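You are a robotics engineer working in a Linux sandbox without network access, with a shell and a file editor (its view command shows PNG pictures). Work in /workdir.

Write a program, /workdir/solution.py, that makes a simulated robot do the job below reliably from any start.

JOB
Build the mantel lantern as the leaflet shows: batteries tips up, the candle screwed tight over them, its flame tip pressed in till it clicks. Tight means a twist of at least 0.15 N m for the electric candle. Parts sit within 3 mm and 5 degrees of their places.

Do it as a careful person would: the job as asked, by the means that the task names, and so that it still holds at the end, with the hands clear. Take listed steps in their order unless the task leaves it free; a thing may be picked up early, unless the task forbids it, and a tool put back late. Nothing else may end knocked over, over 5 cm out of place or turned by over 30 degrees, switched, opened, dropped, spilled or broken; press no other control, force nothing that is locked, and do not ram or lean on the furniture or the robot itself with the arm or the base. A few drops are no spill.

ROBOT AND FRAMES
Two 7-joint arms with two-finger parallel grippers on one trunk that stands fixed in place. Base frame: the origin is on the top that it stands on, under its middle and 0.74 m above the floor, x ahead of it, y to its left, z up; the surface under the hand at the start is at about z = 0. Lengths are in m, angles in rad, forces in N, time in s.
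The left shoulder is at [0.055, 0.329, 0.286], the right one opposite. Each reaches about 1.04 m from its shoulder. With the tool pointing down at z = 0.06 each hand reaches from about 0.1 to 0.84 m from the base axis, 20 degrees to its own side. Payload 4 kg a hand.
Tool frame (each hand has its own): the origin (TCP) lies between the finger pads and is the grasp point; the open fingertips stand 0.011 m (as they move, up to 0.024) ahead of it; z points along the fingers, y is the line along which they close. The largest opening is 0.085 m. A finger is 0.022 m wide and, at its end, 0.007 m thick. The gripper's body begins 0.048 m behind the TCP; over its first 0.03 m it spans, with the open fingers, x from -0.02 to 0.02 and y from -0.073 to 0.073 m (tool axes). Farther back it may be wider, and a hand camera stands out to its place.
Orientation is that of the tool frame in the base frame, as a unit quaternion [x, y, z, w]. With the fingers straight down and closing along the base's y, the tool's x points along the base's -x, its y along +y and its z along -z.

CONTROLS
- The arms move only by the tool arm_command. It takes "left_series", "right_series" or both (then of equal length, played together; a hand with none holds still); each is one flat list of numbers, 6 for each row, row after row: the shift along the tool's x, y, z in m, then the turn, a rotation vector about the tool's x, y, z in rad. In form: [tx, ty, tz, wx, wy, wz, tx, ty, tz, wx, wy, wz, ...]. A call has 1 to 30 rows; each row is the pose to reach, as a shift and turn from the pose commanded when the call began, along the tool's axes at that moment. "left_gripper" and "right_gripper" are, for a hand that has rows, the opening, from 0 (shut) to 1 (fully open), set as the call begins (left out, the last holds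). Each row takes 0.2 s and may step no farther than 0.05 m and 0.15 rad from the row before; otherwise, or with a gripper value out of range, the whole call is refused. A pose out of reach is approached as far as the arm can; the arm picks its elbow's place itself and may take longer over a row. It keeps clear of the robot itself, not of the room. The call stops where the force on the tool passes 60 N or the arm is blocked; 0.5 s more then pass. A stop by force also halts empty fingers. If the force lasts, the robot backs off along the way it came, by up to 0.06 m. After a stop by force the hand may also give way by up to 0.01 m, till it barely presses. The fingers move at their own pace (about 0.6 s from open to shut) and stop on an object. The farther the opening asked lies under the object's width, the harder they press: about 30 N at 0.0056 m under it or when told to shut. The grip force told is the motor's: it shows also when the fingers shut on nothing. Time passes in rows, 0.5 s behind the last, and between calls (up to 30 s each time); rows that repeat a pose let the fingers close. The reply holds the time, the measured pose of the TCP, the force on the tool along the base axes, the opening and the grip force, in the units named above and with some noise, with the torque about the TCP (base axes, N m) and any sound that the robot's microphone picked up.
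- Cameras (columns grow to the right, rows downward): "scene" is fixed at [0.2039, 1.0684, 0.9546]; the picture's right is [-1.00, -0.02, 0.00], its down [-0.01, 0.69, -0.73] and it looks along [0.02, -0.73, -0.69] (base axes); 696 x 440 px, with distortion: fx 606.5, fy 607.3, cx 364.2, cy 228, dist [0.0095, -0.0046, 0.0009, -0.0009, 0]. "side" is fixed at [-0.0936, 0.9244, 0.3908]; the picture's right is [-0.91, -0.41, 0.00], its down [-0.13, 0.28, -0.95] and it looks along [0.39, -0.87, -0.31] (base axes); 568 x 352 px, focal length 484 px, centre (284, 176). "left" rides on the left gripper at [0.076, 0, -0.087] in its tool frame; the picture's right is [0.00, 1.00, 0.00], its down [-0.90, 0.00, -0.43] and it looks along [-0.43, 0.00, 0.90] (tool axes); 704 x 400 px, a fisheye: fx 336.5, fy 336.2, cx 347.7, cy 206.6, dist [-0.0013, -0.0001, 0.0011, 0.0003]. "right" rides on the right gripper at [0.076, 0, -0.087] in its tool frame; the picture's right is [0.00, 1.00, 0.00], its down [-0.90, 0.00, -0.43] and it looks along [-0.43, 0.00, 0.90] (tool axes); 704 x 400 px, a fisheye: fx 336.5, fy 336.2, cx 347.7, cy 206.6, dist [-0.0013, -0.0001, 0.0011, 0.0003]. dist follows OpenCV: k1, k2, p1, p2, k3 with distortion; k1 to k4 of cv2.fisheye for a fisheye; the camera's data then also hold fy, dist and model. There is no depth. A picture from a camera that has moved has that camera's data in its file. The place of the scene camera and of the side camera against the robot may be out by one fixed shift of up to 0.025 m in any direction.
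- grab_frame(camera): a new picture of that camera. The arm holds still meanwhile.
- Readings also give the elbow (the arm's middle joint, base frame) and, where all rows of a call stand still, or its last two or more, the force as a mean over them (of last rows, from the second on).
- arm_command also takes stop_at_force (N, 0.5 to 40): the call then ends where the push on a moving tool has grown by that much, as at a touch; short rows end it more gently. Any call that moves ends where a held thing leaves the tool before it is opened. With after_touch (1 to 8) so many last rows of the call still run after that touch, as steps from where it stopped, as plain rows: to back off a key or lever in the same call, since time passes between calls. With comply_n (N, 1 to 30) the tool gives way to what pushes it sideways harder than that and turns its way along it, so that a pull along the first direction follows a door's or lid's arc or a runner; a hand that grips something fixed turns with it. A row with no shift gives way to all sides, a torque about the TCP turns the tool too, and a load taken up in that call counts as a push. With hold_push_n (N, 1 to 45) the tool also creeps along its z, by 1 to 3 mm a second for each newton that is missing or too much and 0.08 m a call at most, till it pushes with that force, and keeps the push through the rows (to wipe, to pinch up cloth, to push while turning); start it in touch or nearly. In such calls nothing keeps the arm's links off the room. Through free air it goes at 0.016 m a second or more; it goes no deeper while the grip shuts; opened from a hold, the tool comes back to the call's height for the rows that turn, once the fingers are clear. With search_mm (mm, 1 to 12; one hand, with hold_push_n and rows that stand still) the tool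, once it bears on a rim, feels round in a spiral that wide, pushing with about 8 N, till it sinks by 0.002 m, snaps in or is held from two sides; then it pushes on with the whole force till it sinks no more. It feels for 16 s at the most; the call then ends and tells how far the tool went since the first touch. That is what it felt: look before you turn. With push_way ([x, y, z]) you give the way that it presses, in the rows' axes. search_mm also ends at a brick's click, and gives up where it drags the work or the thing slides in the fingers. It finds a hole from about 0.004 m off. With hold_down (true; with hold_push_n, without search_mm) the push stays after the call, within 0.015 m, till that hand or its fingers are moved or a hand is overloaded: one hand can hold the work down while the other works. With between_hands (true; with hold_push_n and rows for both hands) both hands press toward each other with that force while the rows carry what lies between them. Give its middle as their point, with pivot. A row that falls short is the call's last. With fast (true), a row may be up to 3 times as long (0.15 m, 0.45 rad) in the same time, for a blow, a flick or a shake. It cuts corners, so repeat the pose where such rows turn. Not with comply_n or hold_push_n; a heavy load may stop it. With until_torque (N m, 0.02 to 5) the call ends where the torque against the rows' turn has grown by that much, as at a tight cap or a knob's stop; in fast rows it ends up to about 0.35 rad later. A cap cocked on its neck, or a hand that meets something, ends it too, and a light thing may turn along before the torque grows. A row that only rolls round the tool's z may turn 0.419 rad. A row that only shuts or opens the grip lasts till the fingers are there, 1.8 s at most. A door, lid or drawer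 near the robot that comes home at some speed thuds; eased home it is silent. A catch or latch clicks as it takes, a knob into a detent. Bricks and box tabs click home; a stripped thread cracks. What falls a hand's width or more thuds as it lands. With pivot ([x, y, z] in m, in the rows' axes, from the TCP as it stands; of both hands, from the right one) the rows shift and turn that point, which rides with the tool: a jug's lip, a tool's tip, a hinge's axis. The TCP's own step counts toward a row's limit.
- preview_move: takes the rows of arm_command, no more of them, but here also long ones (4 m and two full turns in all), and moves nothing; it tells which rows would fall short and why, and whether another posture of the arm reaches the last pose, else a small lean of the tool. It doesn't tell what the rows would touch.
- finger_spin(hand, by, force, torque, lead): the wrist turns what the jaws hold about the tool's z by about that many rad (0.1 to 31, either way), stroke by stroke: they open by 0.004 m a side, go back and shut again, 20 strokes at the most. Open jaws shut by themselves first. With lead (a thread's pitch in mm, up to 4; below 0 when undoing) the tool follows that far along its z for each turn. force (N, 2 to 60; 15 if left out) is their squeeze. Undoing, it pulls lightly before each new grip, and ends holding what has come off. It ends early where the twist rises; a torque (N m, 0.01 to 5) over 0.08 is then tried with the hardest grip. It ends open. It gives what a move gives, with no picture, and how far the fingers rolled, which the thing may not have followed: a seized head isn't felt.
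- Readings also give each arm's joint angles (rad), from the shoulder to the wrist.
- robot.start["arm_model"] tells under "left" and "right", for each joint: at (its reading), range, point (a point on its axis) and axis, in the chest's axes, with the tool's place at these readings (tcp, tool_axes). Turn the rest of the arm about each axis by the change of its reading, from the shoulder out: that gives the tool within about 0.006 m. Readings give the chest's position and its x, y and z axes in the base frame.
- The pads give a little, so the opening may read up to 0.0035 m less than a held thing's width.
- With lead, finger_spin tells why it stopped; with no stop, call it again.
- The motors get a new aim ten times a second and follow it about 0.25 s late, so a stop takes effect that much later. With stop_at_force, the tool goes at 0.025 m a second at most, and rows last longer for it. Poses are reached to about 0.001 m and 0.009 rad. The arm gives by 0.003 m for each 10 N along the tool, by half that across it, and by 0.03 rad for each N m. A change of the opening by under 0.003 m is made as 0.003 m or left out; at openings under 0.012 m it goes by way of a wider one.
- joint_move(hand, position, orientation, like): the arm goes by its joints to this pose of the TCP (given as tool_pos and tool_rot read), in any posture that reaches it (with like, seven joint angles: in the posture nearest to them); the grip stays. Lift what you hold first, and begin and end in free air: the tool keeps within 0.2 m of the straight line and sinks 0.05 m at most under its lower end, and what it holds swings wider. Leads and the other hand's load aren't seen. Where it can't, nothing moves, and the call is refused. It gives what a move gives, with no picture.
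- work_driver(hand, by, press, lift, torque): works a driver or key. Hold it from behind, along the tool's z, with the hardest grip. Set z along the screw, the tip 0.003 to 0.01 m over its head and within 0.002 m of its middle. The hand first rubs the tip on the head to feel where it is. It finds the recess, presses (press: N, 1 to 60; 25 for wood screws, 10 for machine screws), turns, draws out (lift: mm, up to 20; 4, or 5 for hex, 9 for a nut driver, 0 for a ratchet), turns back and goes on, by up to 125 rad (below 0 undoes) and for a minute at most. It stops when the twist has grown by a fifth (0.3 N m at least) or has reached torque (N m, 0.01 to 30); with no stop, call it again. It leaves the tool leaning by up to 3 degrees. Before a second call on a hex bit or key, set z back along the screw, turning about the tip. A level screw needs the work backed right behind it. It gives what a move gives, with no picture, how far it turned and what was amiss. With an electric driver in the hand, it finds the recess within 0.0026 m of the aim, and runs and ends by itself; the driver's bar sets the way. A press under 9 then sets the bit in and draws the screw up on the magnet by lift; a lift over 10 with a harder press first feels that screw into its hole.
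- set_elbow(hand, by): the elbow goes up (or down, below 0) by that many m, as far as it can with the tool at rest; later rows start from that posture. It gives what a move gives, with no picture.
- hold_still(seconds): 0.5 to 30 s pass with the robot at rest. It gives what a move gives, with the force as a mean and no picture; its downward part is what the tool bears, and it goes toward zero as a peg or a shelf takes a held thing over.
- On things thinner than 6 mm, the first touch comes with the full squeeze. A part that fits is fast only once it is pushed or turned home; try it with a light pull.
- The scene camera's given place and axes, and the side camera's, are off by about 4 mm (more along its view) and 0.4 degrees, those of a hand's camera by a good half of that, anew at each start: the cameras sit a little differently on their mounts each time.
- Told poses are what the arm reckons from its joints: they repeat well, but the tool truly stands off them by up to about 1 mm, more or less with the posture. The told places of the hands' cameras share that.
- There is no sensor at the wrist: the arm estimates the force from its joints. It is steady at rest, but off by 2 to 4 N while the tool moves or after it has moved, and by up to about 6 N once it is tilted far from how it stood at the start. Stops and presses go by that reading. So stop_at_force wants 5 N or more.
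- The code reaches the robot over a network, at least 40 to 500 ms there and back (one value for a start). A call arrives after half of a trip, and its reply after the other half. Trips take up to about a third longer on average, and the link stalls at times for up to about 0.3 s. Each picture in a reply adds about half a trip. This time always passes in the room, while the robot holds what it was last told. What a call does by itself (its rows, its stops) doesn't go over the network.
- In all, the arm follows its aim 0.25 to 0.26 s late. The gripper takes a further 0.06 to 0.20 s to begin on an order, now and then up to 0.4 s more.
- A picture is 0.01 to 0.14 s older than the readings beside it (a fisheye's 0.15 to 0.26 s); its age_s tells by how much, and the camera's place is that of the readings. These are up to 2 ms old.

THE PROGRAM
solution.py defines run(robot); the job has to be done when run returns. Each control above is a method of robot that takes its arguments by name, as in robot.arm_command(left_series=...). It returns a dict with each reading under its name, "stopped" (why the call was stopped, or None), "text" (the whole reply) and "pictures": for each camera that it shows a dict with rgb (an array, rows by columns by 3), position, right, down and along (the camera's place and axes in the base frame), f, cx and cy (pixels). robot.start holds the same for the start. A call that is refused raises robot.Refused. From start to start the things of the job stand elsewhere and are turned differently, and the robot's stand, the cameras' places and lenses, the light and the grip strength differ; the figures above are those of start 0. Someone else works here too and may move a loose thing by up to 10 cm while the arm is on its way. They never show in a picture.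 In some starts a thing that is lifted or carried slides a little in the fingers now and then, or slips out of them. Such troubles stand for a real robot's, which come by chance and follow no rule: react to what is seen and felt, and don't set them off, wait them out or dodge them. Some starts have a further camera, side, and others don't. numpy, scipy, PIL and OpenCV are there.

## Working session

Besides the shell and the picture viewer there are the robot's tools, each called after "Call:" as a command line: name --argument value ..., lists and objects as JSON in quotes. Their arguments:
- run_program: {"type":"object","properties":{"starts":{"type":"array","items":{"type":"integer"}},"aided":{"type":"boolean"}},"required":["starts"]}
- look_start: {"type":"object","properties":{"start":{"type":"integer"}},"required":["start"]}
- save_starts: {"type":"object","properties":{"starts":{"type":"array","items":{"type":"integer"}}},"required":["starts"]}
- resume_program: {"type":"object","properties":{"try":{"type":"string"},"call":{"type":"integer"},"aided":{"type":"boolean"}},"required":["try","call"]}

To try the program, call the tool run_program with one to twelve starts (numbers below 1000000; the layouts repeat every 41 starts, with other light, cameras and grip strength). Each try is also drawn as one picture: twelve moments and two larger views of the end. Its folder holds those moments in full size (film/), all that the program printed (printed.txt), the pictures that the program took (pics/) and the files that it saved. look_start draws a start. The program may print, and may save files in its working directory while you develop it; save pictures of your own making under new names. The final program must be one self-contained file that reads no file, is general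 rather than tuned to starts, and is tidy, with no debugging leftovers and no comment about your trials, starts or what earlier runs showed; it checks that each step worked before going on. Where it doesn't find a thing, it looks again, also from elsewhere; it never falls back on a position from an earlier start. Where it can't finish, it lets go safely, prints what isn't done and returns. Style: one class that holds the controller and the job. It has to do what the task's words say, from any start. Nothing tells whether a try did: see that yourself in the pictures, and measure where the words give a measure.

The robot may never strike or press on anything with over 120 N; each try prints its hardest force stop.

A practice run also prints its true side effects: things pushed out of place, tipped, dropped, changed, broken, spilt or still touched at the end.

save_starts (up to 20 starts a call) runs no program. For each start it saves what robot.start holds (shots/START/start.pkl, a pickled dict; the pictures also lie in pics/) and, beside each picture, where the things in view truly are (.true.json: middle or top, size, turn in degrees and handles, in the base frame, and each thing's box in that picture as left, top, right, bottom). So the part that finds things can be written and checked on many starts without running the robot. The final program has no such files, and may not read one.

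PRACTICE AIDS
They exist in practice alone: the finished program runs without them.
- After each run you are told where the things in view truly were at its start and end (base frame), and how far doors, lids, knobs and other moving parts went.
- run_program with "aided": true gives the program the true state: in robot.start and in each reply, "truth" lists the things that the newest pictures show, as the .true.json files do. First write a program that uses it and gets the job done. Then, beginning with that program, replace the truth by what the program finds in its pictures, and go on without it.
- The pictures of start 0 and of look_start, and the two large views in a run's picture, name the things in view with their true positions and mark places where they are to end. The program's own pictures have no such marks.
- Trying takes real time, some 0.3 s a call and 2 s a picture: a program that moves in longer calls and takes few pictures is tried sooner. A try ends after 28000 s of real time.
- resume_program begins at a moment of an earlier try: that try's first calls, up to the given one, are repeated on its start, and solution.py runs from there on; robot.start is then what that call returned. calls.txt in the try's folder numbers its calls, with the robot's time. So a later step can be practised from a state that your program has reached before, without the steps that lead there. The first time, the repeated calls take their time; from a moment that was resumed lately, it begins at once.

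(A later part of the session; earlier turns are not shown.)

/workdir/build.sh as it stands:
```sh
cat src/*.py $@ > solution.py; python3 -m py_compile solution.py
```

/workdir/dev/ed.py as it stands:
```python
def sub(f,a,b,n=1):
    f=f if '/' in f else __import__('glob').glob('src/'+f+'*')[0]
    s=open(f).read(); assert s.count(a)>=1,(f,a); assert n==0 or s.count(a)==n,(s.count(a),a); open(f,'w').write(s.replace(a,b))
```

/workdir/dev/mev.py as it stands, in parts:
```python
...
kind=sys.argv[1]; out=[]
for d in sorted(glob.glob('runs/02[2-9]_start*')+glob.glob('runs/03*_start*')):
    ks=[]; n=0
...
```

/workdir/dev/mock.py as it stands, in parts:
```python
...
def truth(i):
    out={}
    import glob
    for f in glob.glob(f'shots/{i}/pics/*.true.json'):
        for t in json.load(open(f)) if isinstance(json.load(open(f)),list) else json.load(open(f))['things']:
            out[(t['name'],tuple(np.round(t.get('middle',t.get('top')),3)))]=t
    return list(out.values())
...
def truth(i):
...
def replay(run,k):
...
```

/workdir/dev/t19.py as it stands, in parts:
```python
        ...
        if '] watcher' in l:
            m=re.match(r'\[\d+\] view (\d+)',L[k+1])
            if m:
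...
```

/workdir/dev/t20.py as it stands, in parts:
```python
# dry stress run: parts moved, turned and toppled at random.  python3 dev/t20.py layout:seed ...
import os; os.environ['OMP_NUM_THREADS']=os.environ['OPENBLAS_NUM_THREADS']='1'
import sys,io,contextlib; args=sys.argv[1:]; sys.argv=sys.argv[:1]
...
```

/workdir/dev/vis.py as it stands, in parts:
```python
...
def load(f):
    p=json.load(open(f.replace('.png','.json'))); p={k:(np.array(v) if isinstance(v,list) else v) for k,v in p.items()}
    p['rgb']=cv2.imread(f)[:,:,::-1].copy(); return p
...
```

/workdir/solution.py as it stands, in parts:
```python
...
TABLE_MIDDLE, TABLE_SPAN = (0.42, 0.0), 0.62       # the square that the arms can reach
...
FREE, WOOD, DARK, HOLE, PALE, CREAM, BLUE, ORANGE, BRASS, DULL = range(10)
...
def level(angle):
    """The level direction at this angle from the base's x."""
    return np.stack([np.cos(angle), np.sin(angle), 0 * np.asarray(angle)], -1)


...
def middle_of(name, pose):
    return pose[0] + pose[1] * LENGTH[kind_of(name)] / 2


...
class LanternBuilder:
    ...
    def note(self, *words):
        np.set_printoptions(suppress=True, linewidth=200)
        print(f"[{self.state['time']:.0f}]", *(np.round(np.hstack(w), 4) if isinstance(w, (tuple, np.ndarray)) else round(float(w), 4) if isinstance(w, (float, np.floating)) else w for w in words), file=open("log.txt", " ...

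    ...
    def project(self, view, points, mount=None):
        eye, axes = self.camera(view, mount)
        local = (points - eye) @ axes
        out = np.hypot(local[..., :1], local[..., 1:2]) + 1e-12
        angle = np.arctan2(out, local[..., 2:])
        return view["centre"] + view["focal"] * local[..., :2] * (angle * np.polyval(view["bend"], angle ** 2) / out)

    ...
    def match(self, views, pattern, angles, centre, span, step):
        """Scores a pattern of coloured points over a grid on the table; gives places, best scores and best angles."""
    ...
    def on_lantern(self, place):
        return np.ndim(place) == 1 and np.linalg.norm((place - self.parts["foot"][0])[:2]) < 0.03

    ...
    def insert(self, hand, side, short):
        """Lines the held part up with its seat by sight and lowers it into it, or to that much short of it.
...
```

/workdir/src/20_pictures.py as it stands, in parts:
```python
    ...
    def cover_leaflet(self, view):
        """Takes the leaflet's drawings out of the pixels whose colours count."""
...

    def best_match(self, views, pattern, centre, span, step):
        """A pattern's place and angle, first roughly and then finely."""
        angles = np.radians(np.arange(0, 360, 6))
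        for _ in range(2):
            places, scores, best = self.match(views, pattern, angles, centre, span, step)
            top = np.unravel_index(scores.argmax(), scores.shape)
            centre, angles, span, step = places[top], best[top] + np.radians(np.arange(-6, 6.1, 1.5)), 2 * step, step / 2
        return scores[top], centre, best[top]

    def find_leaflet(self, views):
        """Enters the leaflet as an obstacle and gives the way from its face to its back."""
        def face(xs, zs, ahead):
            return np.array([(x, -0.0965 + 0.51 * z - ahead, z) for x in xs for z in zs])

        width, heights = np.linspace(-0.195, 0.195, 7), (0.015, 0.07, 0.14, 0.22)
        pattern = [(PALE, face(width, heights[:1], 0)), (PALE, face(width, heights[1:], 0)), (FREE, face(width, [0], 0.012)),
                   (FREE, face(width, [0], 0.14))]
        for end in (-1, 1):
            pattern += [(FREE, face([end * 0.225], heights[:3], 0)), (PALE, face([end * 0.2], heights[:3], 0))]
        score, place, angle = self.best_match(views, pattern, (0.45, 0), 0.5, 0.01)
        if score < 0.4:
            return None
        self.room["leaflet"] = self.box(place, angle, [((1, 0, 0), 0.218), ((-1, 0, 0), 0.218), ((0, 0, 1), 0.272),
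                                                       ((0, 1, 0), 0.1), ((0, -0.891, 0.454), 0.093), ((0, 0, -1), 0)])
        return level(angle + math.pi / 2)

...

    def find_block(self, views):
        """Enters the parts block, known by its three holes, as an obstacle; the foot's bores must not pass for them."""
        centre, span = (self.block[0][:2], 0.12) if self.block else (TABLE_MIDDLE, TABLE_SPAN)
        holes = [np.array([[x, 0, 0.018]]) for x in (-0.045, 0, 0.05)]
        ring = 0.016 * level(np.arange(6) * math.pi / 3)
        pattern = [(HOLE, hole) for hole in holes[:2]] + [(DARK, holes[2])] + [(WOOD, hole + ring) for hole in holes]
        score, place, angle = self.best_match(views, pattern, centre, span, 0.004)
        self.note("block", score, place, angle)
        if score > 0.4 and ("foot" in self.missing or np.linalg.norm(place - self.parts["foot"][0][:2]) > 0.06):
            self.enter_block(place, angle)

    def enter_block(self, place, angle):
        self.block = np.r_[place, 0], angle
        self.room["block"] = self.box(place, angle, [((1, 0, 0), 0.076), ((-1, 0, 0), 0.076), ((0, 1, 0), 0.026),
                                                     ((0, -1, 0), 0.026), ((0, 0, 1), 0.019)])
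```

Call:
run_program --starts '[88,89,90,91,92,93,94,95,96,97,98,151]'

```text
start 88: the program ran to its end; ended at 643 s after 371 calls; force stops 0; side effects: none; picture: runs/031_start88/film.png
truly, at the start (base frame, m): lantern foot middle [0.26, -0.038, 0.025], turned 158.0 degrees; battery middle [0.376, 0.269, 0.025], turned -142.0 degrees; battery middle [0.408, 0.124, 0.025], turned -176.0 degrees; frosted glass chimney middle [0.24, -0.235, 0.068], turned -51.0 degrees; lantern roof middle [0.377, -0.242, 0.025], turned 63.0 degrees; electric candle middle [0.316, 0.393, 0.023], turned -153.0 degrees; flame tip middle [0.295, 0.178, 0.007], turned -58.0 degrees; leaflet middle [0.563, 0.008, 0.133], turned -85.0 degrees; parts block middle [0.24, 0.185, 0.009], turned -90.0 degrees
truly, at the end (base frame, m): lantern foot middle [0.26, -0.038, 0.025], turned 155.0 degrees; battery middle [0.252, -0.034, 0.045], turned 167.0 degrees; battery middle [0.268, -0.041, 0.045], turned -143.0 degrees; frosted glass chimney middle [0.259, -0.038, 0.088], turned -27.0 degrees; lantern roof middle [0.26, -0.037, 0.171], turned 97.0 degrees; electric candle middle [0.26, -0.038, 0.058], turned 24.0 degrees; flame tip middle [0.26, -0.038, 0.107], turned 178.0 degrees; parts block middle [0.24, 0.185, 0.009], turned -90.0 degrees; leaflet middle [0.563, 0.008, 0.133], turned -85.0 degrees
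Setback: the flame is not where it was
The lantern is built.

start 89: the program ran to its end; ended at 746 s after 370 calls; force stops 0; side effects: none; picture: runs/031_start89/film.png
truly, at the start (base frame, m): lantern foot middle [0.282, -0.135, 0.025], turned 47.0 degrees; battery middle [0.101, -0.145, 0.025], turned -40.0 degrees; battery middle [0.146, 0.099, 0.025], turned -22.0 degrees; frosted glass chimney middle [0.307, -0.435, 0.068], turned 30.0 degrees; lantern roof middle [0.136, -0.217, 0.025], turned -102.0 degrees; electric candle middle [0.14, -0.024, 0.023], turned -137.0 degrees; flame tip middle [0.196, 0.165, 0.007], turned -4.0 degrees; leaflet middle [0.553, -0.268, 0.133], turned -110.0 degrees; parts block middle [0.24, 0.035, 0.009], turned -90.0 degrees
truly, at the end (base frame, m): lantern foot middle [0.282, -0.134, 0.025], turned 44.0 degrees; battery middle [0.288, -0.128, 0.045], turned -23.0 degrees; battery middle [0.276, -0.141, 0.045], turned 35.0 degrees; frosted glass chimney middle [0.282, -0.134, 0.088], turned 86.0 degrees; lantern roof middle [0.282, -0.135, 0.171], turned -82.0 degrees; electric candle middle [0.282, -0.134, 0.058], turned 93.0 degrees; flame tip middle [0.282, -0.134, 0.107], turned 112.0 degrees; leaflet middle [0.553, -0.268, 0.133], turned -110.0 degrees; parts block middle [0.24, 0.035, 0.009], turned -90.0 degrees
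Setback: the chimney does not stand in its seat
The lantern is built.

start 90: the program ran to its end; ended at 634 s after 337 calls; force stops 0; side effects: ml block is still touched; picture: runs/031_start90/film.png
truly, at the start (base frame, m): lantern foot middle [0.487, -0.077, 0.025], turned -65.0 degrees; battery middle [0.153, 0.08, 0.025], turned 74.0 degrees; battery middle [0.228, 0.018, 0.025], turned 42.0 degrees; frosted glass chimney middle [0.638, 0.055, 0.068], turned 141.0 degrees; lantern roof middle [0.657, -0.169, 0.025], turned 159.0 degrees; electric candle middle [0.14, -0.168, 0.023], turned -167.0 degrees; flame tip middle [0.365, -0.123, 0.007], turned -12.0 degrees; leaflet middle [0.508, 0.274, 0.133], turned 15.0 degrees; parts block middle [0.281, -0.146, 0.009], turned 9.0 degrees
truly, at the end (base frame, m): lantern foot middle [0.487, -0.077, 0.025], turned -69.0 degrees; battery middle [0.49, -0.084, 0.045], turned -56.0 degrees; battery middle [0.484, -0.069, 0.045], turned 6.0 degrees; frosted glass chimney middle [0.638, 0.055, 0.068], turned 141.0 degrees; lantern roof middle [0.657, -0.169, 0.025], turned 159.0 degrees; electric candle middle [0.487, -0.077, 0.058], turned -96.0 degrees; flame tip middle [0.365, -0.123, 0.007], turned -12.0 degrees; parts block middle [0.281, -0.146, 0.009], turned 9.0 degrees; leaflet middle [0.508, 0.274, 0.133], turned 15.0 degrees
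Setback: the fingers met something on their way to the flame
Setback: the fingers met something on their way to the flame
Setback: the fingers met something on their way to the flame
Setback: the fingers met something on their way to the flame
Setback: the fingers met something on their way to the flame
Setback: the fingers met something on their way to the flame
Setback: the fingers met something on their way to the flame
Setback: the fingers met something on their way to the flame
Setback: the fingers met something on their way to the flame
Setback: the fingers met something on their way to the flame
Setback: the fingers met something on their way to the flame
Setback: the fingers met something on their way to the flame
Not done: flame, chimney, roof (the fingers met something on their way to the flame).

start 91: the program ran to its end; ended at 707 s after 383 calls; force stops 0; side effects: none; picture: runs/031_start91/film.png
truly, at the start (base frame, m): lantern foot middle [0.46, -0.084, 0.025], turned 77.0 degrees; battery middle [0.082, 0.072, 0.025], turned -10.0 degrees; battery middle [0.475, 0.01, 0.025], turned 57.0 degrees; frosted glass chimney middle [0.68, 0.021, 0.068], turned 31.0 degrees; lantern roof middle [0.692, -0.08, 0.025], turned -162.0 degrees; electric candle middle [0.307, 0.024, 0.023], turned 40.0 degrees; flame tip middle [0.593, 0.018, 0.007], turned 122.0 degrees; leaflet middle [0.387, 0.245, 0.133], turned 18.0 degrees; parts block middle [0.265, -0.06, 0.009], turned 0.0 degrees
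truly, at the end (base frame, m): lantern foot middle [0.46, -0.084, 0.025], turned 74.0 degrees; battery middle [0.458, -0.093, 0.045], turned 9.0 degrees; battery middle [0.463, -0.076, 0.045], turned 47.0 degrees; frosted glass chimney middle [0.46, -0.085, 0.088], turned 7.0 degrees; lantern roof middle [0.461, -0.085, 0.171], turned -150.0 degrees; electric candle middle [0.46, -0.084, 0.058], turned 84.0 degrees; flame tip middle [0.46, -0.084, 0.107], turned -81.0 degrees; parts block middle [0.265, -0.06, 0.009], turned 0.0 degrees; leaflet middle [0.387, 0.245, 0.133], turned 18.0 degrees
Setback: the battery 1 does not sit in the fingers as it did
The lantern is built.

start 92: the program ran to its end; ended at 583 s after 354 calls; force stops 0; side effects: none; picture: runs/031_start92/film.png
truly, at the start (base frame, m): lantern foot middle [0.263, -0.065, 0.025], turned -18.0 degrees; battery middle [0.14, 0.055, 0.025], turned -159.0 degrees; battery middle [0.164, 0.162, 0.025], turned 12.0 degrees; frosted glass chimney middle [0.061, -0.131, 0.068], turned 44.0 degrees; lantern roof middle [0.397, -0.314, 0.025], turned -78.0 degrees; electric candle middle [0.363, 0.162, 0.023], turned -21.0 degrees; flame tip middle [0.335, -0.214, 0.007], turned -56.0 degrees; leaflet middle [0.572, -0.12, 0.133], turned -90.0 degrees; parts block middle [0.24, 0.135, 0.009], turned -90.0 degrees
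truly, at the end (base frame, m): lantern foot middle [0.263, -0.065, 0.025], turned -18.0 degrees; battery middle [0.271, -0.067, 0.045], turned 172.0 degrees; battery middle [0.254, -0.063, 0.045], turned -13.0 degrees; frosted glass chimney middle [0.263, -0.065, 0.088], turned 68.0 degrees; lantern roof middle [0.263, -0.064, 0.171], turned -33.0 degrees; electric candle middle [0.263, -0.065, 0.058], turned -8.0 degrees; flame tip middle [0.263, -0.065, 0.107], turned -42.0 degrees; parts block middle [0.24, 0.135, 0.009], turned -90.0 degrees; leaflet middle [0.572, -0.12, 0.133], turned -90.0 degrees
The lantern is built.

start 93: the program ran to its end; ended at 735 s after 368 calls; force stops 0; side effects: none; picture: runs/031_start93/film.png
truly, at the start (base frame, m): lantern foot middle [0.467, -0.022, 0.025], turned 14.0 degrees; battery middle [0.729, -0.061, 0.025], turned -61.0 degrees; battery middle [0.288, -0.079, 0.025], turned 25.0 degrees; frosted glass chimney middle [0.235, 0.139, 0.068], turned 62.0 degrees; lantern roof middle [0.388, 0.108, 0.025], turned -80.0 degrees; electric candle middle [0.847, 0.112, 0.023], turned 136.0 degrees; flame tip middle [0.678, 0.15, 0.007], turned 10.0 degrees; leaflet middle [0.486, -0.278, 0.133], turned 180.0 degrees; parts block middle [0.635, 0.06, 0.009], turned 180.0 degrees
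truly, at the end (base frame, m): lantern foot middle [0.467, -0.021, 0.025], turned 8.0 degrees; battery middle [0.458, -0.022, 0.045], turned -16.0 degrees; battery middle [0.476, -0.019, 0.045], turned 40.0 degrees; frosted glass chimney middle [0.468, -0.02, 0.088], turned 26.0 degrees; lantern roof middle [0.469, -0.02, 0.171], turned -100.0 degrees; electric candle middle [0.467, -0.021, 0.058], turned -160.0 degrees; flame tip middle [0.467, -0.021, 0.107], turned -139.0 degrees; parts block middle [0.635, 0.06, 0.009], turned 180.0 degrees; leaflet middle [0.486, -0.278, 0.133], turned 180.0 degrees
The lantern is built.

start 94: the program ran to its end; ended at 575 s after 354 calls; force stops 0; side effects: none; picture: runs/031_start94/film.png
truly, at the start (base frame, m): lantern foot middle [0.291, -0.062, 0.025], turned 8.0 degrees; battery middle [0.155, -0.118, 0.025], turned 145.0 degrees; battery middle [0.163, 0.211, 0.025], turned -99.0 degrees; frosted glass chimney middle [0.284, -0.393, 0.068], turned 15.0 degrees; lantern roof middle [0.172, -0.22, 0.025], turned -126.0 degrees; electric candle middle [0.256, 0.346, 0.023], turned 89.0 degrees; flame tip middle [0.249, 0.051, 0.007], turned -162.0 degrees; leaflet middle [0.553, -0.119, 0.133], turned -106.0 degrees; parts block middle [0.279, 0.155, 0.009], turned -84.0 degrees
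truly, at the end (base frame, m): lantern foot middle [0.291, -0.062, 0.025], turned 5.0 degrees; battery middle [0.283, -0.063, 0.045], turned 95.0 degrees; frosted glass chimney middle [0.291, -0.062, 0.088], turned 76.0 degrees; lantern roof middle [0.292, -0.062, 0.171], turned -98.0 degrees; electric candle middle [0.291, -0.062, 0.058], turned 47.0 degrees; flame tip middle [0.291, -0.062, 0.107], turned 94.0 degrees; leaflet middle [0.553, -0.119, 0.133], turned -106.0 degrees; parts block middle [0.279, 0.155, 0.009], turned -84.0 degrees
The lantern is built.

start 95: the program ran to its end; ended at 684 s after 364 calls; force stops 0; side effects: none; picture: runs/031_start95/film.png
truly, at the start (base frame, m): lantern foot middle [0.219, -0.135, 0.025], turned 152.0 degrees; battery middle [0.405, 0.048, 0.025], turned 50.0 degrees; battery middle [0.288, -0.031, 0.025], turned 78.0 degrees; frosted glass chimney middle [0.146, -0.426, 0.068], turned -171.0 degrees; lantern roof middle [0.238, -0.282, 0.025], turned 26.0 degrees; electric candle middle [0.254, 0.195, 0.023], turned -158.0 degrees; flame tip middle [0.3, 0.159, 0.007], turned -134.0 degrees; leaflet middle [0.512, -0.282, 0.133], turned -106.0 degrees; parts block middle [0.24, 0.035, 0.009], turned -90.0 degrees
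truly, at the end (base frame, m): lantern foot middle [0.219, -0.135, 0.025], turned 148.0 degrees; battery middle [0.212, -0.13, 0.045], turned 14.0 degrees; frosted glass chimney middle [0.218, -0.135, 0.088], turned -120.0 degrees; lantern roof middle [0.218, -0.136, 0.171], turned 14.0 degrees; electric candle middle [0.219, -0.135, 0.058], turned 12.0 degrees; flame tip middle [0.219, -0.135, 0.107], turned 70.0 degrees; parts block middle [0.24, 0.035, 0.009], turned -90.0 degrees; leaflet middle [0.512, -0.282, 0.133], turned -106.0 degrees
The lantern is built.

start 96: the program ran to its end; ended at 617 s after 377 calls; force stops 0; side effects: none; picture: runs/031_start96/film.png
truly, at the start (base frame, m): lantern foot middle [0.459, 0.038, 0.025], turned -77.0 degrees; battery middle [0.614, 0.153, 0.025], turned 65.0 degrees; battery middle [0.366, 0.024, 0.025], turned -65.0 degrees; frosted glass chimney middle [0.165, 0.123, 0.068], turned -93.0 degrees; lantern roof middle [0.587, -0.104, 0.025], turned 103.0 degrees; electric candle middle [0.811, 0.028, 0.023], turned -95.0 degrees; flame tip middle [0.707, 0.129, 0.007], turned 116.0 degrees; leaflet middle [0.417, -0.266, 0.133], turned 179.0 degrees; parts block middle [0.635, 0.06, 0.009], turned 180.0 degrees
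truly, at the end (base frame, m): lantern foot middle [0.458, 0.038, 0.025], turned -82.0 degrees; battery middle [0.459, 0.029, 0.045], turned 80.0 degrees; battery middle [0.457, 0.047, 0.045], turned -60.0 degrees; frosted glass chimney middle [0.458, 0.037, 0.088], turned -129.0 degrees; lantern roof middle [0.459, 0.038, 0.171], turned 123.0 degrees; electric candle middle [0.458, 0.038, 0.058], turned 107.0 degrees; flame tip middle [0.458, 0.038, 0.107], turned 41.0 degrees; leaflet middle [0.417, -0.266, 0.133], turned 179.0 degrees; parts block middle [0.635, 0.06, 0.009], turned 180.0 degrees
The lantern is built.

start 97: the program ran to its end; ended at 648 s after 400 calls; force stops 0; side effects: none; picture: runs/031_start97/film.png
truly, at the start (base frame, m): lantern foot middle [0.501, -0.148, 0.025], turned 94.0 degrees; battery middle [0.348, 0.025, 0.025], turned 139.0 degrees; battery middle [0.443, 0.014, 0.025], turned 114.0 degrees; frosted glass chimney middle [0.745, -0.142, 0.068], turned 139.0 degrees; lantern roof middle [0.691, -0.016, 0.025], turned 4.0 degrees; electric candle middle [0.298, -0.185, 0.023], turned 117.0 degrees; flame tip middle [0.313, 0.023, 0.007], turned -139.0 degrees; leaflet middle [0.375, 0.21, 0.133], turned 6.0 degrees; parts block middle [0.265, -0.06, 0.009], turned 0.0 degrees
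truly, at the end (base frame, m): lantern foot middle [0.501, -0.147, 0.025], turned 92.0 degrees; battery middle [0.501, -0.138, 0.045], turned 109.0 degrees; battery middle [0.502, -0.156, 0.045], turned 107.0 degrees; frosted glass chimney middle [0.501, -0.148, 0.088], turned 147.0 degrees; lantern roof middle [0.502, -0.148, 0.171], turned 0.0 degrees; electric candle middle [0.501, -0.147, 0.058], turned -33.0 degrees; flame tip middle [0.501, -0.147, 0.107], turned 156.0 degrees; leaflet middle [0.375, 0.21, 0.133], turned 6.0 degrees; parts block middle [0.265, -0.06, 0.009], turned 0.0 degrees
Setback: the fingers did not close on the candle
Setback: the candle is not where it was
The lantern is built.

start 98: the program ran to its end; ended at 734 s after 408 calls; force stops 0; side effects: none; picture: runs/031_start98/film.png
truly, at the start (base frame, m): lantern foot middle [0.485, -0.031, 0.025], turned 3.0 degrees; battery middle [0.146, -0.091, 0.025], turned 171.0 degrees; battery middle [0.394, -0.119, 0.025], turned -138.0 degrees; frosted glass chimney middle [0.719, 0.081, 0.068], turned 117.0 degrees; lantern roof middle [0.627, -0.136, 0.025], turned -173.0 degrees; electric candle middle [0.287, 0.029, 0.023], turned -159.0 degrees; flame tip middle [0.156, -0.019, 0.007], turned -106.0 degrees; leaflet middle [0.521, 0.261, 0.133], turned -4.0 degrees; parts block middle [0.265, -0.06, 0.009], turned 0.0 degrees
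truly, at the end (base frame, m): lantern foot middle [0.486, -0.031, 0.025], turned -1.0 degrees; battery middle [0.477, -0.031, 0.045], turned 168.0 degrees; battery middle [0.494, -0.031, 0.045], turned -138.0 degrees; frosted glass chimney middle [0.486, -0.031, 0.088], turned 96.0 degrees; lantern roof middle [0.487, -0.03, 0.171], turned -157.0 degrees; electric candle middle [0.486, -0.031, 0.058], turned -173.0 degrees; flame tip middle [0.486, -0.031, 0.107], turned 130.0 degrees; leaflet middle [0.521, 0.261, 0.133], turned -4.0 degrees; parts block middle [0.265, -0.06, 0.009], turned 0.0 degrees
Setback: the candle does not sit in the fingers as it did
Setback: the chimney does not stand in its seat
The lantern is built.

start 151: the program ran to its end; ended at 752 s after 377 calls; force stops 0; side effects: none; picture: runs/031_start151/film.png
truly, at the start (base frame, m): lantern foot middle [0.218, -0.345, 0.025], turned 103.0 degrees; battery middle [0.119, 0.168, 0.025], turned -73.0 degrees; battery middle [0.408, 0.264, 0.025], turned -66.0 degrees; frosted glass chimney middle [0.36, -0.258, 0.068], turned 1.0 degrees; lantern roof middle [0.233, -0.122, 0.025], turned 0.0 degrees; electric candle middle [0.028, 0.117, 0.023], turned 144.0 degrees; flame tip middle [0.265, -0.219, 0.007], turned -70.0 degrees; parts block middle [0.24, 0.035, 0.009], turned -90.0 degrees; leaflet middle [0.562, -0.267, 0.133], turned -101.0 degrees
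truly, at the end (base frame, m): lantern foot middle [0.218, -0.345, 0.025], turned 100.0 degrees; frosted glass chimney middle [0.217, -0.344, 0.088], turned 41.0 degrees; lantern roof middle [0.218, -0.345, 0.171], turned -55.0 degrees; electric candle middle [0.218, -0.345, 0.058], turned -44.0 degrees; flame tip middle [0.218, -0.345, 0.107], turned 90.0 degrees; parts block middle [0.24, 0.035, 0.009], turned -90.0 degrees; leaflet middle [0.562, -0.267, 0.133], turned -101.0 degrees
The lantern is built.
```

```bash
cd /workdir; grep "block" runs/031_start90/log.txt; grep -h "\] block" runs/0[12]*_start8/log.txt runs/0*_start49/log.txt | cut -c1-100; grep -A18 -m1 "plan flame" runs/031_start90/log.txt | cut -c1-170; grep "plan flame\|grasp" runs/031_start90/log.txt | tail -n 8 | cut -c1-170; for s in 89 98; do echo == $s; grep -v register runs/031_start$s/log.txt | grep -B7 -A8 "chimney does not" | cut -c1-170; done; echo == 97; grep -B6 -A8 "did not close" runs/031_start97/log.txt | cut -c1-170
```

```text
[40] block 0.6614 [ 0.236 -0.152] 3.194
[36] block 0.7744 [ 0.284 -0.146] 3.2725
[35] block 0.8637 [ 0.28  -0.146] 0.1309
[422] plan flame 2.9682 right [ 0.9976  0.     -0.0698] [-0.  0. -1.]
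[441] view 45 right
[441] refit flame [ 0.3692 -0.1021  0.0072 -0.1427 -0.9898  0.    ] 0.7766 0.9441
[446] view 46 right
[446] refit flame [ 0.3693 -0.1025  0.0072 -0.1469 -0.9891  0.    ] 0.7343 0.9476
[450] grasp [-0.0002 -0.0015  0.0162]
[450] Setback: the fingers met something on their way to the flame
[450] plan flame 2.9592 right [ 0.9976  0.     -0.0698] [-0.  0. -1.]
[455] view 47 right
[455] refit flame [ 0.3692 -0.1023  0.0072 -0.1395 -0.9902  0.    ] 0.7722 0.936
[462] view 48 right
[462] refit flame [ 0.369  -0.1024  0.0072 -0.1391 -0.9903  0.    ] 0.7485 0.947
[467] grasp [-0.0004 -0.0011  0.0163]
[467] Setback: the fingers met something on their way to the flame
[467] plan flame 3.1475 left [ 0.9976  0.     -0.0698] [-0.  0. -1.]
[484] view 49 left
[484] refit flame [ 0.3689 -0.1027  0.0072 -0.134  -0.991   0.    ] 0.7615 0.9549
[487] view 50 left
[487] refit flame [ 0.369  -0.1033  0.0072 -0.1447 -0.9895  0.    ] 0.7253 0.9293
[569] plan flame 3.4479 left [ 0.9976  0.     -0.0698] [-0.  0. -1.]
[583] grasp [-0.0003 -0.0016  0.0167]
[583] plan flame 3.1323 left [ 0.9976  0.     -0.0698] [-0.  0. -1.]
[599] grasp [ 0.0003 -0.0009  0.0167]
[599] plan flame 3.1023 left [ 0.9976  0.     -0.0698] [-0.  0. -1.]
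[617] grasp [-0.0003 -0.0014  0.0169]
[617] plan flame 3.202 left [ 0.9613  0.     -0.2756] [-0.  0. -1.]
[634] grasp [-0.0004 -0.0051  0.0164]
== 89
[629] view 64 right
[629] measure chimney [-0.0003  0.0002  0.0006] [ 0.2648  0.0067 -0.9643] 0.64 0.6402 [ 0.2814 -0.1346  0.0001] 0.6952
[637] lower chimney 0.021 [ 0.2803 -0.1348  0.0216] None [-0.6 -0.3 -1.8]
[638] lower chimney 0.017 [ 0.2806 -0.1343  0.0186] None [-0.5  0.2  0.9]
[642] view 65 left
[644] view 66 right
[644] inspect chimney [ 0.0046 -0.0103 -0.0008] [-0.0635  0.0806  0.9947] 0.475 0.5517
[644] Setback: the chimney does not stand in its seat
[665] watcher left [0.3191 0.1842 0.2678] 3.2846 0.2292 0.866 0.0
[666] view 67 left
[668] view 68 right
[668] inspect chimney [ 0.0002  0.0006 -0.0007] [-0.001  -0.0009  1.    ] 0.7002 0.6998
[668] plan roof 2.48 left [ 0.  0. -1.] [ 0.9781 -0.2079  0.    ]
[685] view 69 left
[685] refit roof [ 0.1372 -0.2171 -0.      0.      0.      1.    ] 0.6764 0.9665
[688] view 70 left
== 98
[645] view 74 left
[645] measure chimney [-0.0002  0.0002 -0.0001] [ 0.2583 -0.0014 -0.9661] 0.6166 0.6109 [ 0.4869 -0.0271 -0.0001] 0.5981
[653] lower chimney 0.021 [ 0.4849 -0.0278  0.0213] None [-2. -1.  1.]
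[654] lower chimney 0.017 [ 0.4854 -0.0286  0.021 ] None [-4.  -0.4  8.1]
[658] view 75 right
[659] view 76 left
[659] inspect chimney [ 0.0028 -0.0032 -0.0003] [-0.006   0.0044  1.    ] 0.515 0.6354
[659] Setback: the chimney does not stand in its seat
[671] watcher right [-0.3684  0.      0.2681] 3.5385 0.1292 0.9659 0.0833
[672] view 77 right
[674] view 78 left
[674] inspect chimney [ 0.0002 -0.0002 -0.0008] [-0.002   0.0026  1.    ] 0.6594 0.6593
[674] plan roof 1.2809 right [ 0.  0. -1.] [-0.9781  0.2079  0.    ]
[688] view 79 right
[688] refit roof [ 0.6268 -0.1347 -0.      0.      0.      1.    ] 0.6467 0.9665
[691] view 80 right
== 97
[218] plan candle 0.8096 right [ 0.8192  0.     -0.5736] [-0.1401 -0.0695 -0.9877]
[230] view 33 right
[230] refit candle [ 0.2828 -0.1528  0.0228  0.4426 -0.8967  0.    ] 0.7669 0.7242
[233] view 34 right
[233] refit candle [ 0.2834 -0.1523  0.0228  0.4374 -0.8993  0.    ] 0.7484 0.731
[237] grasp [-0.0003  0.0005 -0.0005]
[239] Setback: the fingers did not close on the candle
[241] plan candle 0.8185 right [ 0.8192  0.     -0.5736] [-0.1407 -0.0684 -0.9877]
[245] gone candle
[245] view 35 right
[245] refit candle [ 0.281  -0.1537  0.0229  0.4665 -0.8845  0.    ] 0.1424 0.1973
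[245] refit candle [ 0.1705 -0.1994  0.0229  0.571   0.8209  0.    ] 0.2196 0.7325
[245] refit candle [ 0.1994 -0.2081  0.0229  0.5521  0.8338  0.    ] 0.2484 0.7566
[245] refit candle [ 0.2332 -0.1045  0.0229 -0.5    -0.866   0.    ] 0.3998 0.7523
[245] Setback: the candle is not where it was
```

```bash
cd /workdir; cat > dev/t22.py <<'E'
from mock import *
import re
out=[]
for d in sorted(glob.glob('runs/02[2-9]_start*')+glob.glob('runs/03*_start*')):
    i=int(d.split('start')[1])%41; T=truth(i)
    for l in open(d+'/log.txt'):
        m=re.match(r'\[\d+\] block (\S+) \[\s*(\S+)\s+(\S+)\s*\] (\S+)',l)
        if m:
            s,x,y,a=map(float,m.groups()); c,t=T['block']; out.append((round(np.hypot(x-c[0],y-c[1])*1000),round(np.degrees((a-t+np.pi/2)%np.pi-np.pi/2)),round(np.cos(a-t)),s,d[5:],l.split()[0]))
print(len(out)); print(*sorted(out)[-14:],sep='\n'); print('flipped',sum(o[2]<0 for o in out))
b,v=replay('031_start90',1); ims=[]
from solution import *
for k in (1,2,3,4,5,6,45,46):
    b,v=replay('031_start90',k); P=np.array([.281,-.146,.018]); c=b.project(v,P); n=int(.22/np.linalg.norm(v['eye']-P)*336)
    ims.append(cv2.resize(cv2.getRectSubPix(np.clip(v['image'][...,::-1],0,255).astype(np.uint8),(n,n),tuple(map(float,c))),(330,330),interpolation=cv2.INTER_CUBIC))
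cv2.imwrite('v/a.png',np.vstack([np.hstack(ims[:4]),np.hstack(ims[4:])]))
E
python3 dev/t22.py 2>&1 | tail -n 18 | cut -c1-150
```

```text
135
(8, 0, -1, 0.8234, '023_start2', '[39]')
(8, 2, -1, 0.9027, '025_start20', '[569]')
(8, 6, -1, 0.6428, '023_start0', '[39]')
(9, -2, -1, 0.8284, '026_start2', '[39]')
(9, 0, -1, 0.6387, '022_start0', '[39]')
(24, -1, -1, 0.9562, '024_start17', '[639]')
(27, -4, -1, 0.9352, '028_start58', '[776]')
(32, 2, 1, 0.9721, '025_start29', '[472]')
(34, -4, -1, 0.7807, '025_start22', '[36]')
(45, -6, -1, 0.6614, '031_start90', '[40]')
(45, -6, -1, 0.6873, '025_start21', '[39]')
(45, 0, -1, 0.7746, '029_start67', '[34]')
(158, -49, 1, 0.6731, '023_start12', '[465]')
(311, -9, 1, 0.6361, '028_start59', '[107]')
flipped 64
```

View /workdir/v/a.png

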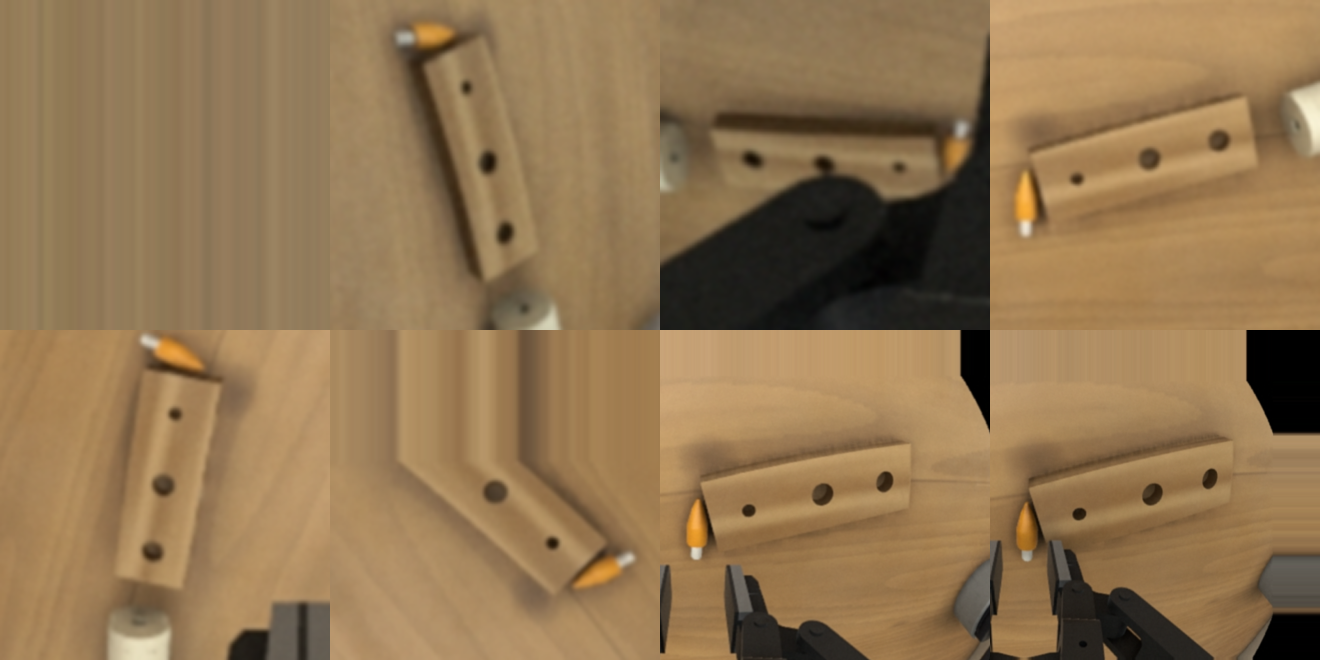

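```bash
cd /workdir; python3 - <<'E'
import sys; sys.path.insert(0,'dev')
from ed import sub
s=open('src/20_pictures.py').read()
a=s.index('    def find_block'); b=s.index('    def enter_block')
s=s[:a]+'''    def find_block(self, views):
        """Enters the parts block, known by its three holes, as an obstacle; the foot's bores must not pass for them."""
        holes = [np.array([[x, 0, 0.018]]) for x in (-0.045, 0, 0.05)]
        ring = level(np.arange(6) * math.pi / 3)
        rough = [(HOLE, hole) for hole in holes[:2]] + [(DARK, holes[2])] + [(WOOD, hole + 0.016 * ring) for hole in holes]
        fine = [(colour, hole + radius * ring) for hole, radii in zip(holes, ((0.004, 0.012), (0.004, 0.012), (0.0015, 0.008)))
                for colour, radius in zip((HOLE, WOOD), radii)]
        centre, span = (self.block[0][:2], 0.12) if self.block else (TABLE_MIDDLE, TABLE_SPAN)
        _, centre, angle = self.best_match(views, rough, centre, span, 0.004)
        angles = (angle + np.radians(np.add.outer((0, 180), np.arange(-10, 11, 2)))).ravel()
        score, place, angle = max((self.peak([view], fine, angles, centre, 0.056, 0.002) for view in views), key=lambda item: item[0])
        self.note("block", score, place, angle)
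        if score > 0.4 and ("foot" in self.missing or np.linalg.norm(place - self.parts["foot"][0][:2]) > 0.06):
            self.enter_block(place, angle)

'''+s[b:]
a=s.index('    def best_match'); b=s.index('    def find_leaflet')
s=s[:a]+'''    def peak(self, *search):
        """The best score of a match, with its place and angle."""
        places, scores, angles = self.match(*search)
        top = np.unravel_index(scores.argmax(), scores.shape)
        return scores[top], places[top], angles[top]

    def best_match(self, views, pattern, centre, span, step):
        """A pattern's score, place and angle, first roughly and then finely."""
        _, centre, angle = self.peak(views, pattern, np.radians(np.arange(0, 360, 6)), centre, span, step)
        return self.peak(views, pattern, angle + np.radians(np.arange(-6, 6.1, 1.5)), centre, 2 * step, step / 2)

'''+s[b:]
open('src/20_pictures.py','w').write(s)
E
./build.sh; cat > dev/t23.py <<'E'
import os; os.environ['OMP_NUM_THREADS']=os.environ['OPENBLAS_NUM_THREADS']='1'
from mock import *
from solution import *
import re
out=[]
for d in sorted(sum([glob.glob(f'runs/{r}_start*') for r in sys.argv[1:]],[])):
    i=int(d.split('start')[1])%41; c,t=truth(i)['block']; V=[]
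    for k in range(1,7): b,v=replay(d[5:],k); V.append(v)
    b.room=pickle.load(open(f'{d}/view_007.pkl','rb'))['room']
    for v in V: b.cover_leaflet(v)
    b.block=None; b.missing={'foot':0}; L=[]; b.note=lambda *w:L.append(w); b.find_block(V); _,s,p,a=L[0]
    out.append((round(np.hypot(*(p-c[:2]))*1000),round(np.degrees((a-t+np.pi/2)%np.pi-np.pi/2)),round(np.cos(a-t)),round(float(s),2),d[5:]))
print(len(out),'flipped',sum(o[2]<0 for o in out),'scores',sorted(o[3] for o in out)[:8]); print(*sorted(out)[-6:],sep='\n')
E
(python3 dev/t23.py 025 029 > v/s1.txt 2>&1 & python3 dev/t23.py 027 028 031 > v/s2.txt 2>&1; wait); tail -n 8 v/s1.txt v/s2.txt | cut -c1-160
```

```text
==> v/s1.txt <==
Traceback (most recent call last):
  File "/workdir/dev/t23.py", line 10, in <module>
    for v in V: b.cover_leaflet(v)
                ~~~~~~~~~~~~~~~^^^
  File "/workdir/solution.py", line 549, in cover_leaflet
    slope = self.rays[view["hand"]] @ (normals @ axes).T.astype(np.float32)
            ~~~~~~~~~^^^^^^^^^^^^^^
KeyError: 'left'

==> v/s2.txt <==
Traceback (most recent call last):
  File "/workdir/dev/t23.py", line 10, in <module>
    for v in V: b.cover_leaflet(v)
                ~~~~~~~~~~~~~~~^^^
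  File "/workdir/solution.py", line 549, in cover_leaflet
    slope = self.rays[view["hand"]] @ (normals @ axes).T.astype(np.float32)
            ~~~~~~~~~^^^^^^^^^^^^^^
KeyError: 'right'
```

```bash
cd /workdir; python3 - <<'E'
s=open('dev/t23.py').read()
s=s.replace("    for k in range(1,7): b,v=replay(d[5:],k); V.append(v)\n    b.room=pickle.load(open(f'{d}/view_007.pkl','rb'))['room']\n    for v in V: b.cover_leaflet(v)\n",
"    for k in range(1,7):\n        b,v=replay(d[5:],k); V.append(v); b.room=pickle.load(open(f'{d}/view_007.pkl','rb'))['room']; b.cover_leaflet(v)\n")
open('dev/t23.py','w').write(s)
E
(python3 dev/t23.py 025 029 > v/s1.txt 2>&1 & python3 dev/t23.py 027 028 031 > v/s2.txt 2>&1; wait); tail -n 8 v/s1.txt v/s2.txt | cut -c1-160
```

```text
==> v/s1.txt <==
22 flipped 0 scores [0.42, 0.73, 0.79, 0.8, 0.81, 0.82, 0.82, 0.83]
(5, -1, 1, 0.91, '025_start24')
(5, 0, 1, 0.8, '029_start67')
(5, 1, 1, 0.89, '029_start110')
(6, 0, 1, 0.83, '025_start29')
(6, 0, 1, 0.85, '029_start84')
(7, 0, 1, 0.87, '025_start22')

==> v/s2.txt <==
36 flipped 1 scores [0.42, 0.45, 0.56, 0.71, 0.74, 0.75, 0.77, 0.78]
(5, 1, 1, 0.87, '031_start92')
(5, 1, 1, 0.88, '027_start43')
(5, 1, 1, 0.89, '031_start151')
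(5, 2, 1, 0.86, '031_start89')
(8, 0, 1, 0.87, '027_start42')
(680, -74, 0, 0.45, '027_start44')
```

```bash
cd /workdir; python3 - <<'E'
import sys; sys.path.insert(0,'dev')
from ed import sub
sub('20','def find_block(self, views):','def find_block(self, views, centre, span):')
sub('20','''        centre, span = (self.block[0][:2], 0.12) if self.block else (TABLE_MIDDLE, TABLE_SPAN)
''','')
sub('20','''        if score > 0.4 and ("foot" in self.missing or np.linalg.norm(place - self.parts["foot"][0][:2]) > 0.06):''','''        if score > (0.7 if self.block else 0.4) and not ("foot" in self.parts and self.on_lantern(np.r_[place, 0], 0.06)):''')
sub('40','''    def on_lantern(self, place):
        return np.ndim(place) == 1 and np.linalg.norm((place - self.parts["foot"][0])[:2]) < 0.03''','''    def on_lantern(self, place, within=0.03):
        return np.ndim(place) == 1 and np.linalg.norm((place - self.parts["foot"][0])[:2]) < within''')
sub('70','''np.linalg.norm((place - self.parts["foot"][0])[:2]) < 0.08:''','self.on_lantern(place, 0.08):')
sub('50','self.find_block(views)','self.find_block(views, TABLE_MIDDLE, TABLE_SPAN)')
E
./build.sh; sed -i 's/b.find_block(V)/b.find_block(V,TABLE_MIDDLE,TABLE_SPAN)/; s/^print(len(out).*/print(*[o for o in out if o[3]<.7 or o[0]>8],sep="\\n")/' dev/t23.py
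cat > dev/t24.py <<'E'
import os; os.environ['OMP_NUM_THREADS']=os.environ['OPENBLAS_NUM_THREADS']='1'
from mock import *
from solution import *
import re
out=[]; T=0
for d in sorted(sum([glob.glob(f'runs/{r}_start*') for r in sys.argv[1:]],[])):
    i=int(d.split('start')[1])%41; c,t=truth(i)['block']; L=open(d+'/log.txt').read().split('\n')
    if i in(17,29): continue
    for k,l in enumerate(L[:-2]):
        m=re.match(r'\[\d+\] plan (battery \d|\w+)',l); w=re.match(r'\[\d+\] view (\d+)',L[k+1])
        if m and w:
            b,v=replay(d[5:],int(w[1])); N=[]; b.note=lambda *w:N.append(w); b.block=1
            if m[1] not in b.parts: continue
            mid=middle_of(m[1],b.parts[m[1]]); t0=time.time(); b.find_block([v],mid,.12); T+=time.time()-t0; _,s,p,a=N[0]
            out.append((round(np.hypot(*(p-c[:2]))*1000),round(np.degrees((a-t+np.pi/2)%np.pi-np.pi/2)),round(float(s),2),round(np.hypot(*(mid-c)[:2])*1000),round(np.hypot(*(p-b.parts['foot'][0][:2]))*1000),d[5:],w[1]))
print(len(out),T/len(out)); print('wrong',sorted([o for o in out if o[0]>4],key=lambda o:-o[2])[:6]); print('near',[o[:4] for o in sorted(out,key=lambda o:o[3]) if o[3]<110])
E
(python3 dev/t24.py 028 029 > v/s1.txt 2>&1 & python3 dev/t24.py 027 031 > v/s2.txt 2>&1; wait); tail -n 8 v/s1.txt v/s2.txt | cut -c1-1200
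```

```text
==> v/s1.txt <==
147 0.030167569919508332
wrong [(5, 0, 0.88, 132, 222, '028_start53', '25'), (53, -2, 0.73, 227, 236, '028_start63', '33'), (37, 2, 0.73, 124, 206, '029_start86', '30'), (37, -43, 0.71, 63, 86, '028_start62', '25'), (38, 48, 0.67, 125, 110, '028_start62', '33'), (32, -2, 0.65, 140, 334, '028_start59', '41')]
near [(2, 2, 0.84, 54), (1, 0, 0.72, 62), (37, -43, 0.71, 63), (3, 1, 0.91, 76), (41, -2, 0.65, 79), (1, 36, 0.41, 81), (43, 52, 0.41, 81), (4, 1, 0.96, 86), (1, -1, 0.92, 93), (50, -47, 0.32, 96), (4, 2, 0.92, 96), (4, -1, 0.54, 99), (3, -1, 0.44, 101), (2, 0, 0.95, 101), (2, -2, 0.69, 104), (32, 39, 0.57, 105), (2, 0, 0.87, 105), (2, -34, 0.28, 106), (3, -1, 0.9, 107), (89, -83, 0.34, 108), (4, 1, 0.67, 109)]

==> v/s2.txt <==
168 0.030521148727053686
wrong [(31, -2, 0.96, 86, 248, '027_start49', '45'), (5, 0, 0.72, 128, 249, '031_start97', '33'), (5, -2, 0.68, 97, 184, '031_start93', '47'), (38, -2, 0.66, 80, 207, '027_start46', '25'), (41, -2, 0.65, 121, 173, '027_start45', '25'), (155, 2, 0.6, 116, 32, '027_start48', '48')]
near [(50, 49, 0.4, 53), (48, 55, 0.4, 58), (51, 59, 0.34, 63), (42, 36, 0.46, 79), (38, -2, 0.66, 80), (2, 1, 0.89, 81), (2, -1, 0.92, 83), (31, -2, 0.96, 86), (1, 0, 0.93, 87), (2, 1, 0.93, 87), (2, -1, 0.91, 87), (2, 0, 0.91, 87), (1, 0, 0.95, 87), (1, -1, 0.96, 87), (2, -1, 0.91, 87), (1, 1, 0.9, 87), (2, 1, 0.9, 87), (1, 2, 0.92, 87), (1, 0, 0.92, 88), (3, -1, 0.89, 88), (4, -2, 0.93, 94), (168, 53, 0.43, 96), (3, 0, 0.5, 96), (167, 49, 0.41, 96), (133, -7, 0.39, 96), (5, -2, 0.68, 97), (0, -2, 0.86, 98), (2, -67, 0.38, 99), (3, 0, 0.62, 102), (49, 79, 0.35, 102), (4, 73, 0.5, 104), (53, 52, 0.29, 104), (3, -1, 0.93, 104), (83, -83, 0.32, 106)]
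```

```bash
cd /workdir; (python3 dev/t23.py 025 029 > v/s1.txt 2>&1 & python3 dev/t23.py 027 028 031 > v/s2.txt 2>&1; wait); tail -n 8 v/s1.txt v/s2.txt | cut -c1-160
```

```text
==> v/s1.txt <==
(1, -48, 1, 0.42, '029_start87')

==> v/s2.txt <==
(680, -74, 0, 0.45, '027_start44')
(4, -47, 1, 0.56, '027_start52')
(2, 48, -1, 0.42, '031_start97')
```

```bash
cd /workdir; python3 - <<'E'
import sys; sys.path.insert(0,'dev')
from ed import sub
sub('20','''        _, centre, angle = self.best_match(views, rough, centre, span, 0.004)
        angles = (angle + np.radians(np.add.outer((0, 180), np.arange(-10, 11, 2)))).ravel()
''','''        angles = np.radians(np.arange(0, 360, 2))
        centre = self.peak(views, rough, angles[::2], centre, span, 0.004)[1]
''')
sub('20','(0.7 if self.block else 0.4)','(0.78 if self.block else 0.5)')
E
./build.sh; sed -n '/def find_block/,/def enter_block/p' src/20*.py; (python3 dev/t23.py 025 029 026 > v/s1.txt 2>&1 & python3 dev/t23.py 027 028 031 > v/s2.txt 2>&1; wait); tail -n 8 v/s1.txt v/s2.txt | cut -c1-160;  (python3 dev/t24.py 028 029 > v/s1.txt 2>&1 & python3 dev/t24.py 027 031 > v/s2.txt 2>&1; wait); tail -n 8 v/s1.txt v/s2.txt | cut -c1-700
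```

```text
    def find_block(self, views, centre, span):
        """Enters the parts block, known by its three holes, as an obstacle; the foot's bores must not pass for them."""
        holes = [np.array([[x, 0, 0.018]]) for x in (-0.045, 0, 0.05)]
        ring = level(np.arange(6) * math.pi / 3)
        rough = [(HOLE, hole) for hole in holes[:2]] + [(DARK, holes[2])] + [(WOOD, hole + 0.016 * ring) for hole in holes]
        fine = [(colour, hole + radius * ring) for hole, radii in zip(holes, ((0.004, 0.012), (0.004, 0.012), (0.0015, 0.008)))
                for colour, radius in zip((HOLE, WOOD), radii)]
        angles = np.radians(np.arange(0, 360, 2))
        centre = self.peak(views, rough, angles[::2], centre, span, 0.004)[1]
        score, place, angle = max((self.peak([view], fine, angles, centre, 0.056, 0.002) for view in views), key=lambda item: item[0])
        self.note("block", score, place, angle)
        if score > (0.78 if self.block else 0.5) and not ("foot" in self.parts and self.on_lantern(np.r_[place, 0], 0.06)):
            self.enter_block(place, angle)

    def enter_block(self, place, angle):
==> v/s1.txt <==


==> v/s2.txt <==
(680, -74, 0, 0.46, '027_start44')
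==> v/s1.txt <==
147 0.0807131342336434
wrong [(5, 0, 0.9, 132, 222, '028_start53', '25'), (53, -2, 0.73, 227, 236, '028_start63', '33'), (37, -42, 0.7, 63, 86, '028_start62', '25'), (37, 2, 0.69, 124, 206, '029_start86', '30'), (43, 46, 0.65, 165, 150, '028_start54', '17'), (33, 2, 0.64, 140, 336, '028_start59', '41')]
near [(2, 2, 0.84, 54), (1, 0, 0.72, 62), (37, -42, 0.7, 63), (3, 0, 0.9, 76), (38, -2, 0.62, 79), (4, 6, 0.58, 81), (72, 4, 0.56, 81), (4, 0, 0.91, 86), (1, 0, 0.87, 93), (3, 0, 0.43, 96), (4, 0, 0.91, 96), (4, -2, 0.54, 99), (3, 0, 0.44, 101), (3, 2, 0.92, 101), (2, -2, 0.69, 104), (32, 38, 0.62, 105), (2, 0, 0.87, 105), (2, 4, 0.34, 106), (3, 0, 0.86, 107), (49, -36, 0.35, 108), (4, 4, 0.68, 109)]

==> v/s2.txt <==
168 0.0802065474646432
wrong [(31, -3, 0.96, 86, 248, '027_start49', '45'), (43, -2, 0.7, 224, 227, '027_start50', '25'), (44, -2, 0.69, 226, 229, '031_start91', '27'), (43, 46, 0.68, 165, 149, '031_start95', '17'), (5, -2, 0.67, 97, 184, '031_start93', '47'), (38, -2, 0.66, 80, 207, '027_start46', '25')]
near [(3, 0, 0.8, 53), (2, 0, 0.79, 58), (2, 0, 0.61, 63), (2, 2, 0.63, 79), (38, -2, 0.66, 80), (3, 0, 0.87, 81), (2, 0, 0.91, 83), (31, -3, 0.96, 86), (2, 1, 0.94, 87), (2, 1, 0.93, 87), (2, -1, 0.91, 87), (2, 1, 0.91, 87), (2, 1, 0.94, 87), (1, -1, 0.96, 87), (2, -1, 0.91, 87), (1, 1, 0.9, 87), (2, 1, 0.9, 87), (1, 1, 0.93, 87), (1, 1, 0.93, 88), (3, -1, 0.89, 88), (3, 0, 0.89, 94), (180, -14, 0.48, 96), (3, 0, 0.5, 96), (176, -20, 0.42, 96), (95, -22, 0.41, 96), (5, -2, 0.67, 97), (0, -2, 0.86, 98), (2, -68, 0.38, 99), (3, 0, 0.62, 102), (4, -2, 0.45, 102), (3, 70, 0.5, 104), (1, -4, 0.39, 104), (3, 0, 0.88, 104), (193, -54, 0.31, 106)]
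```

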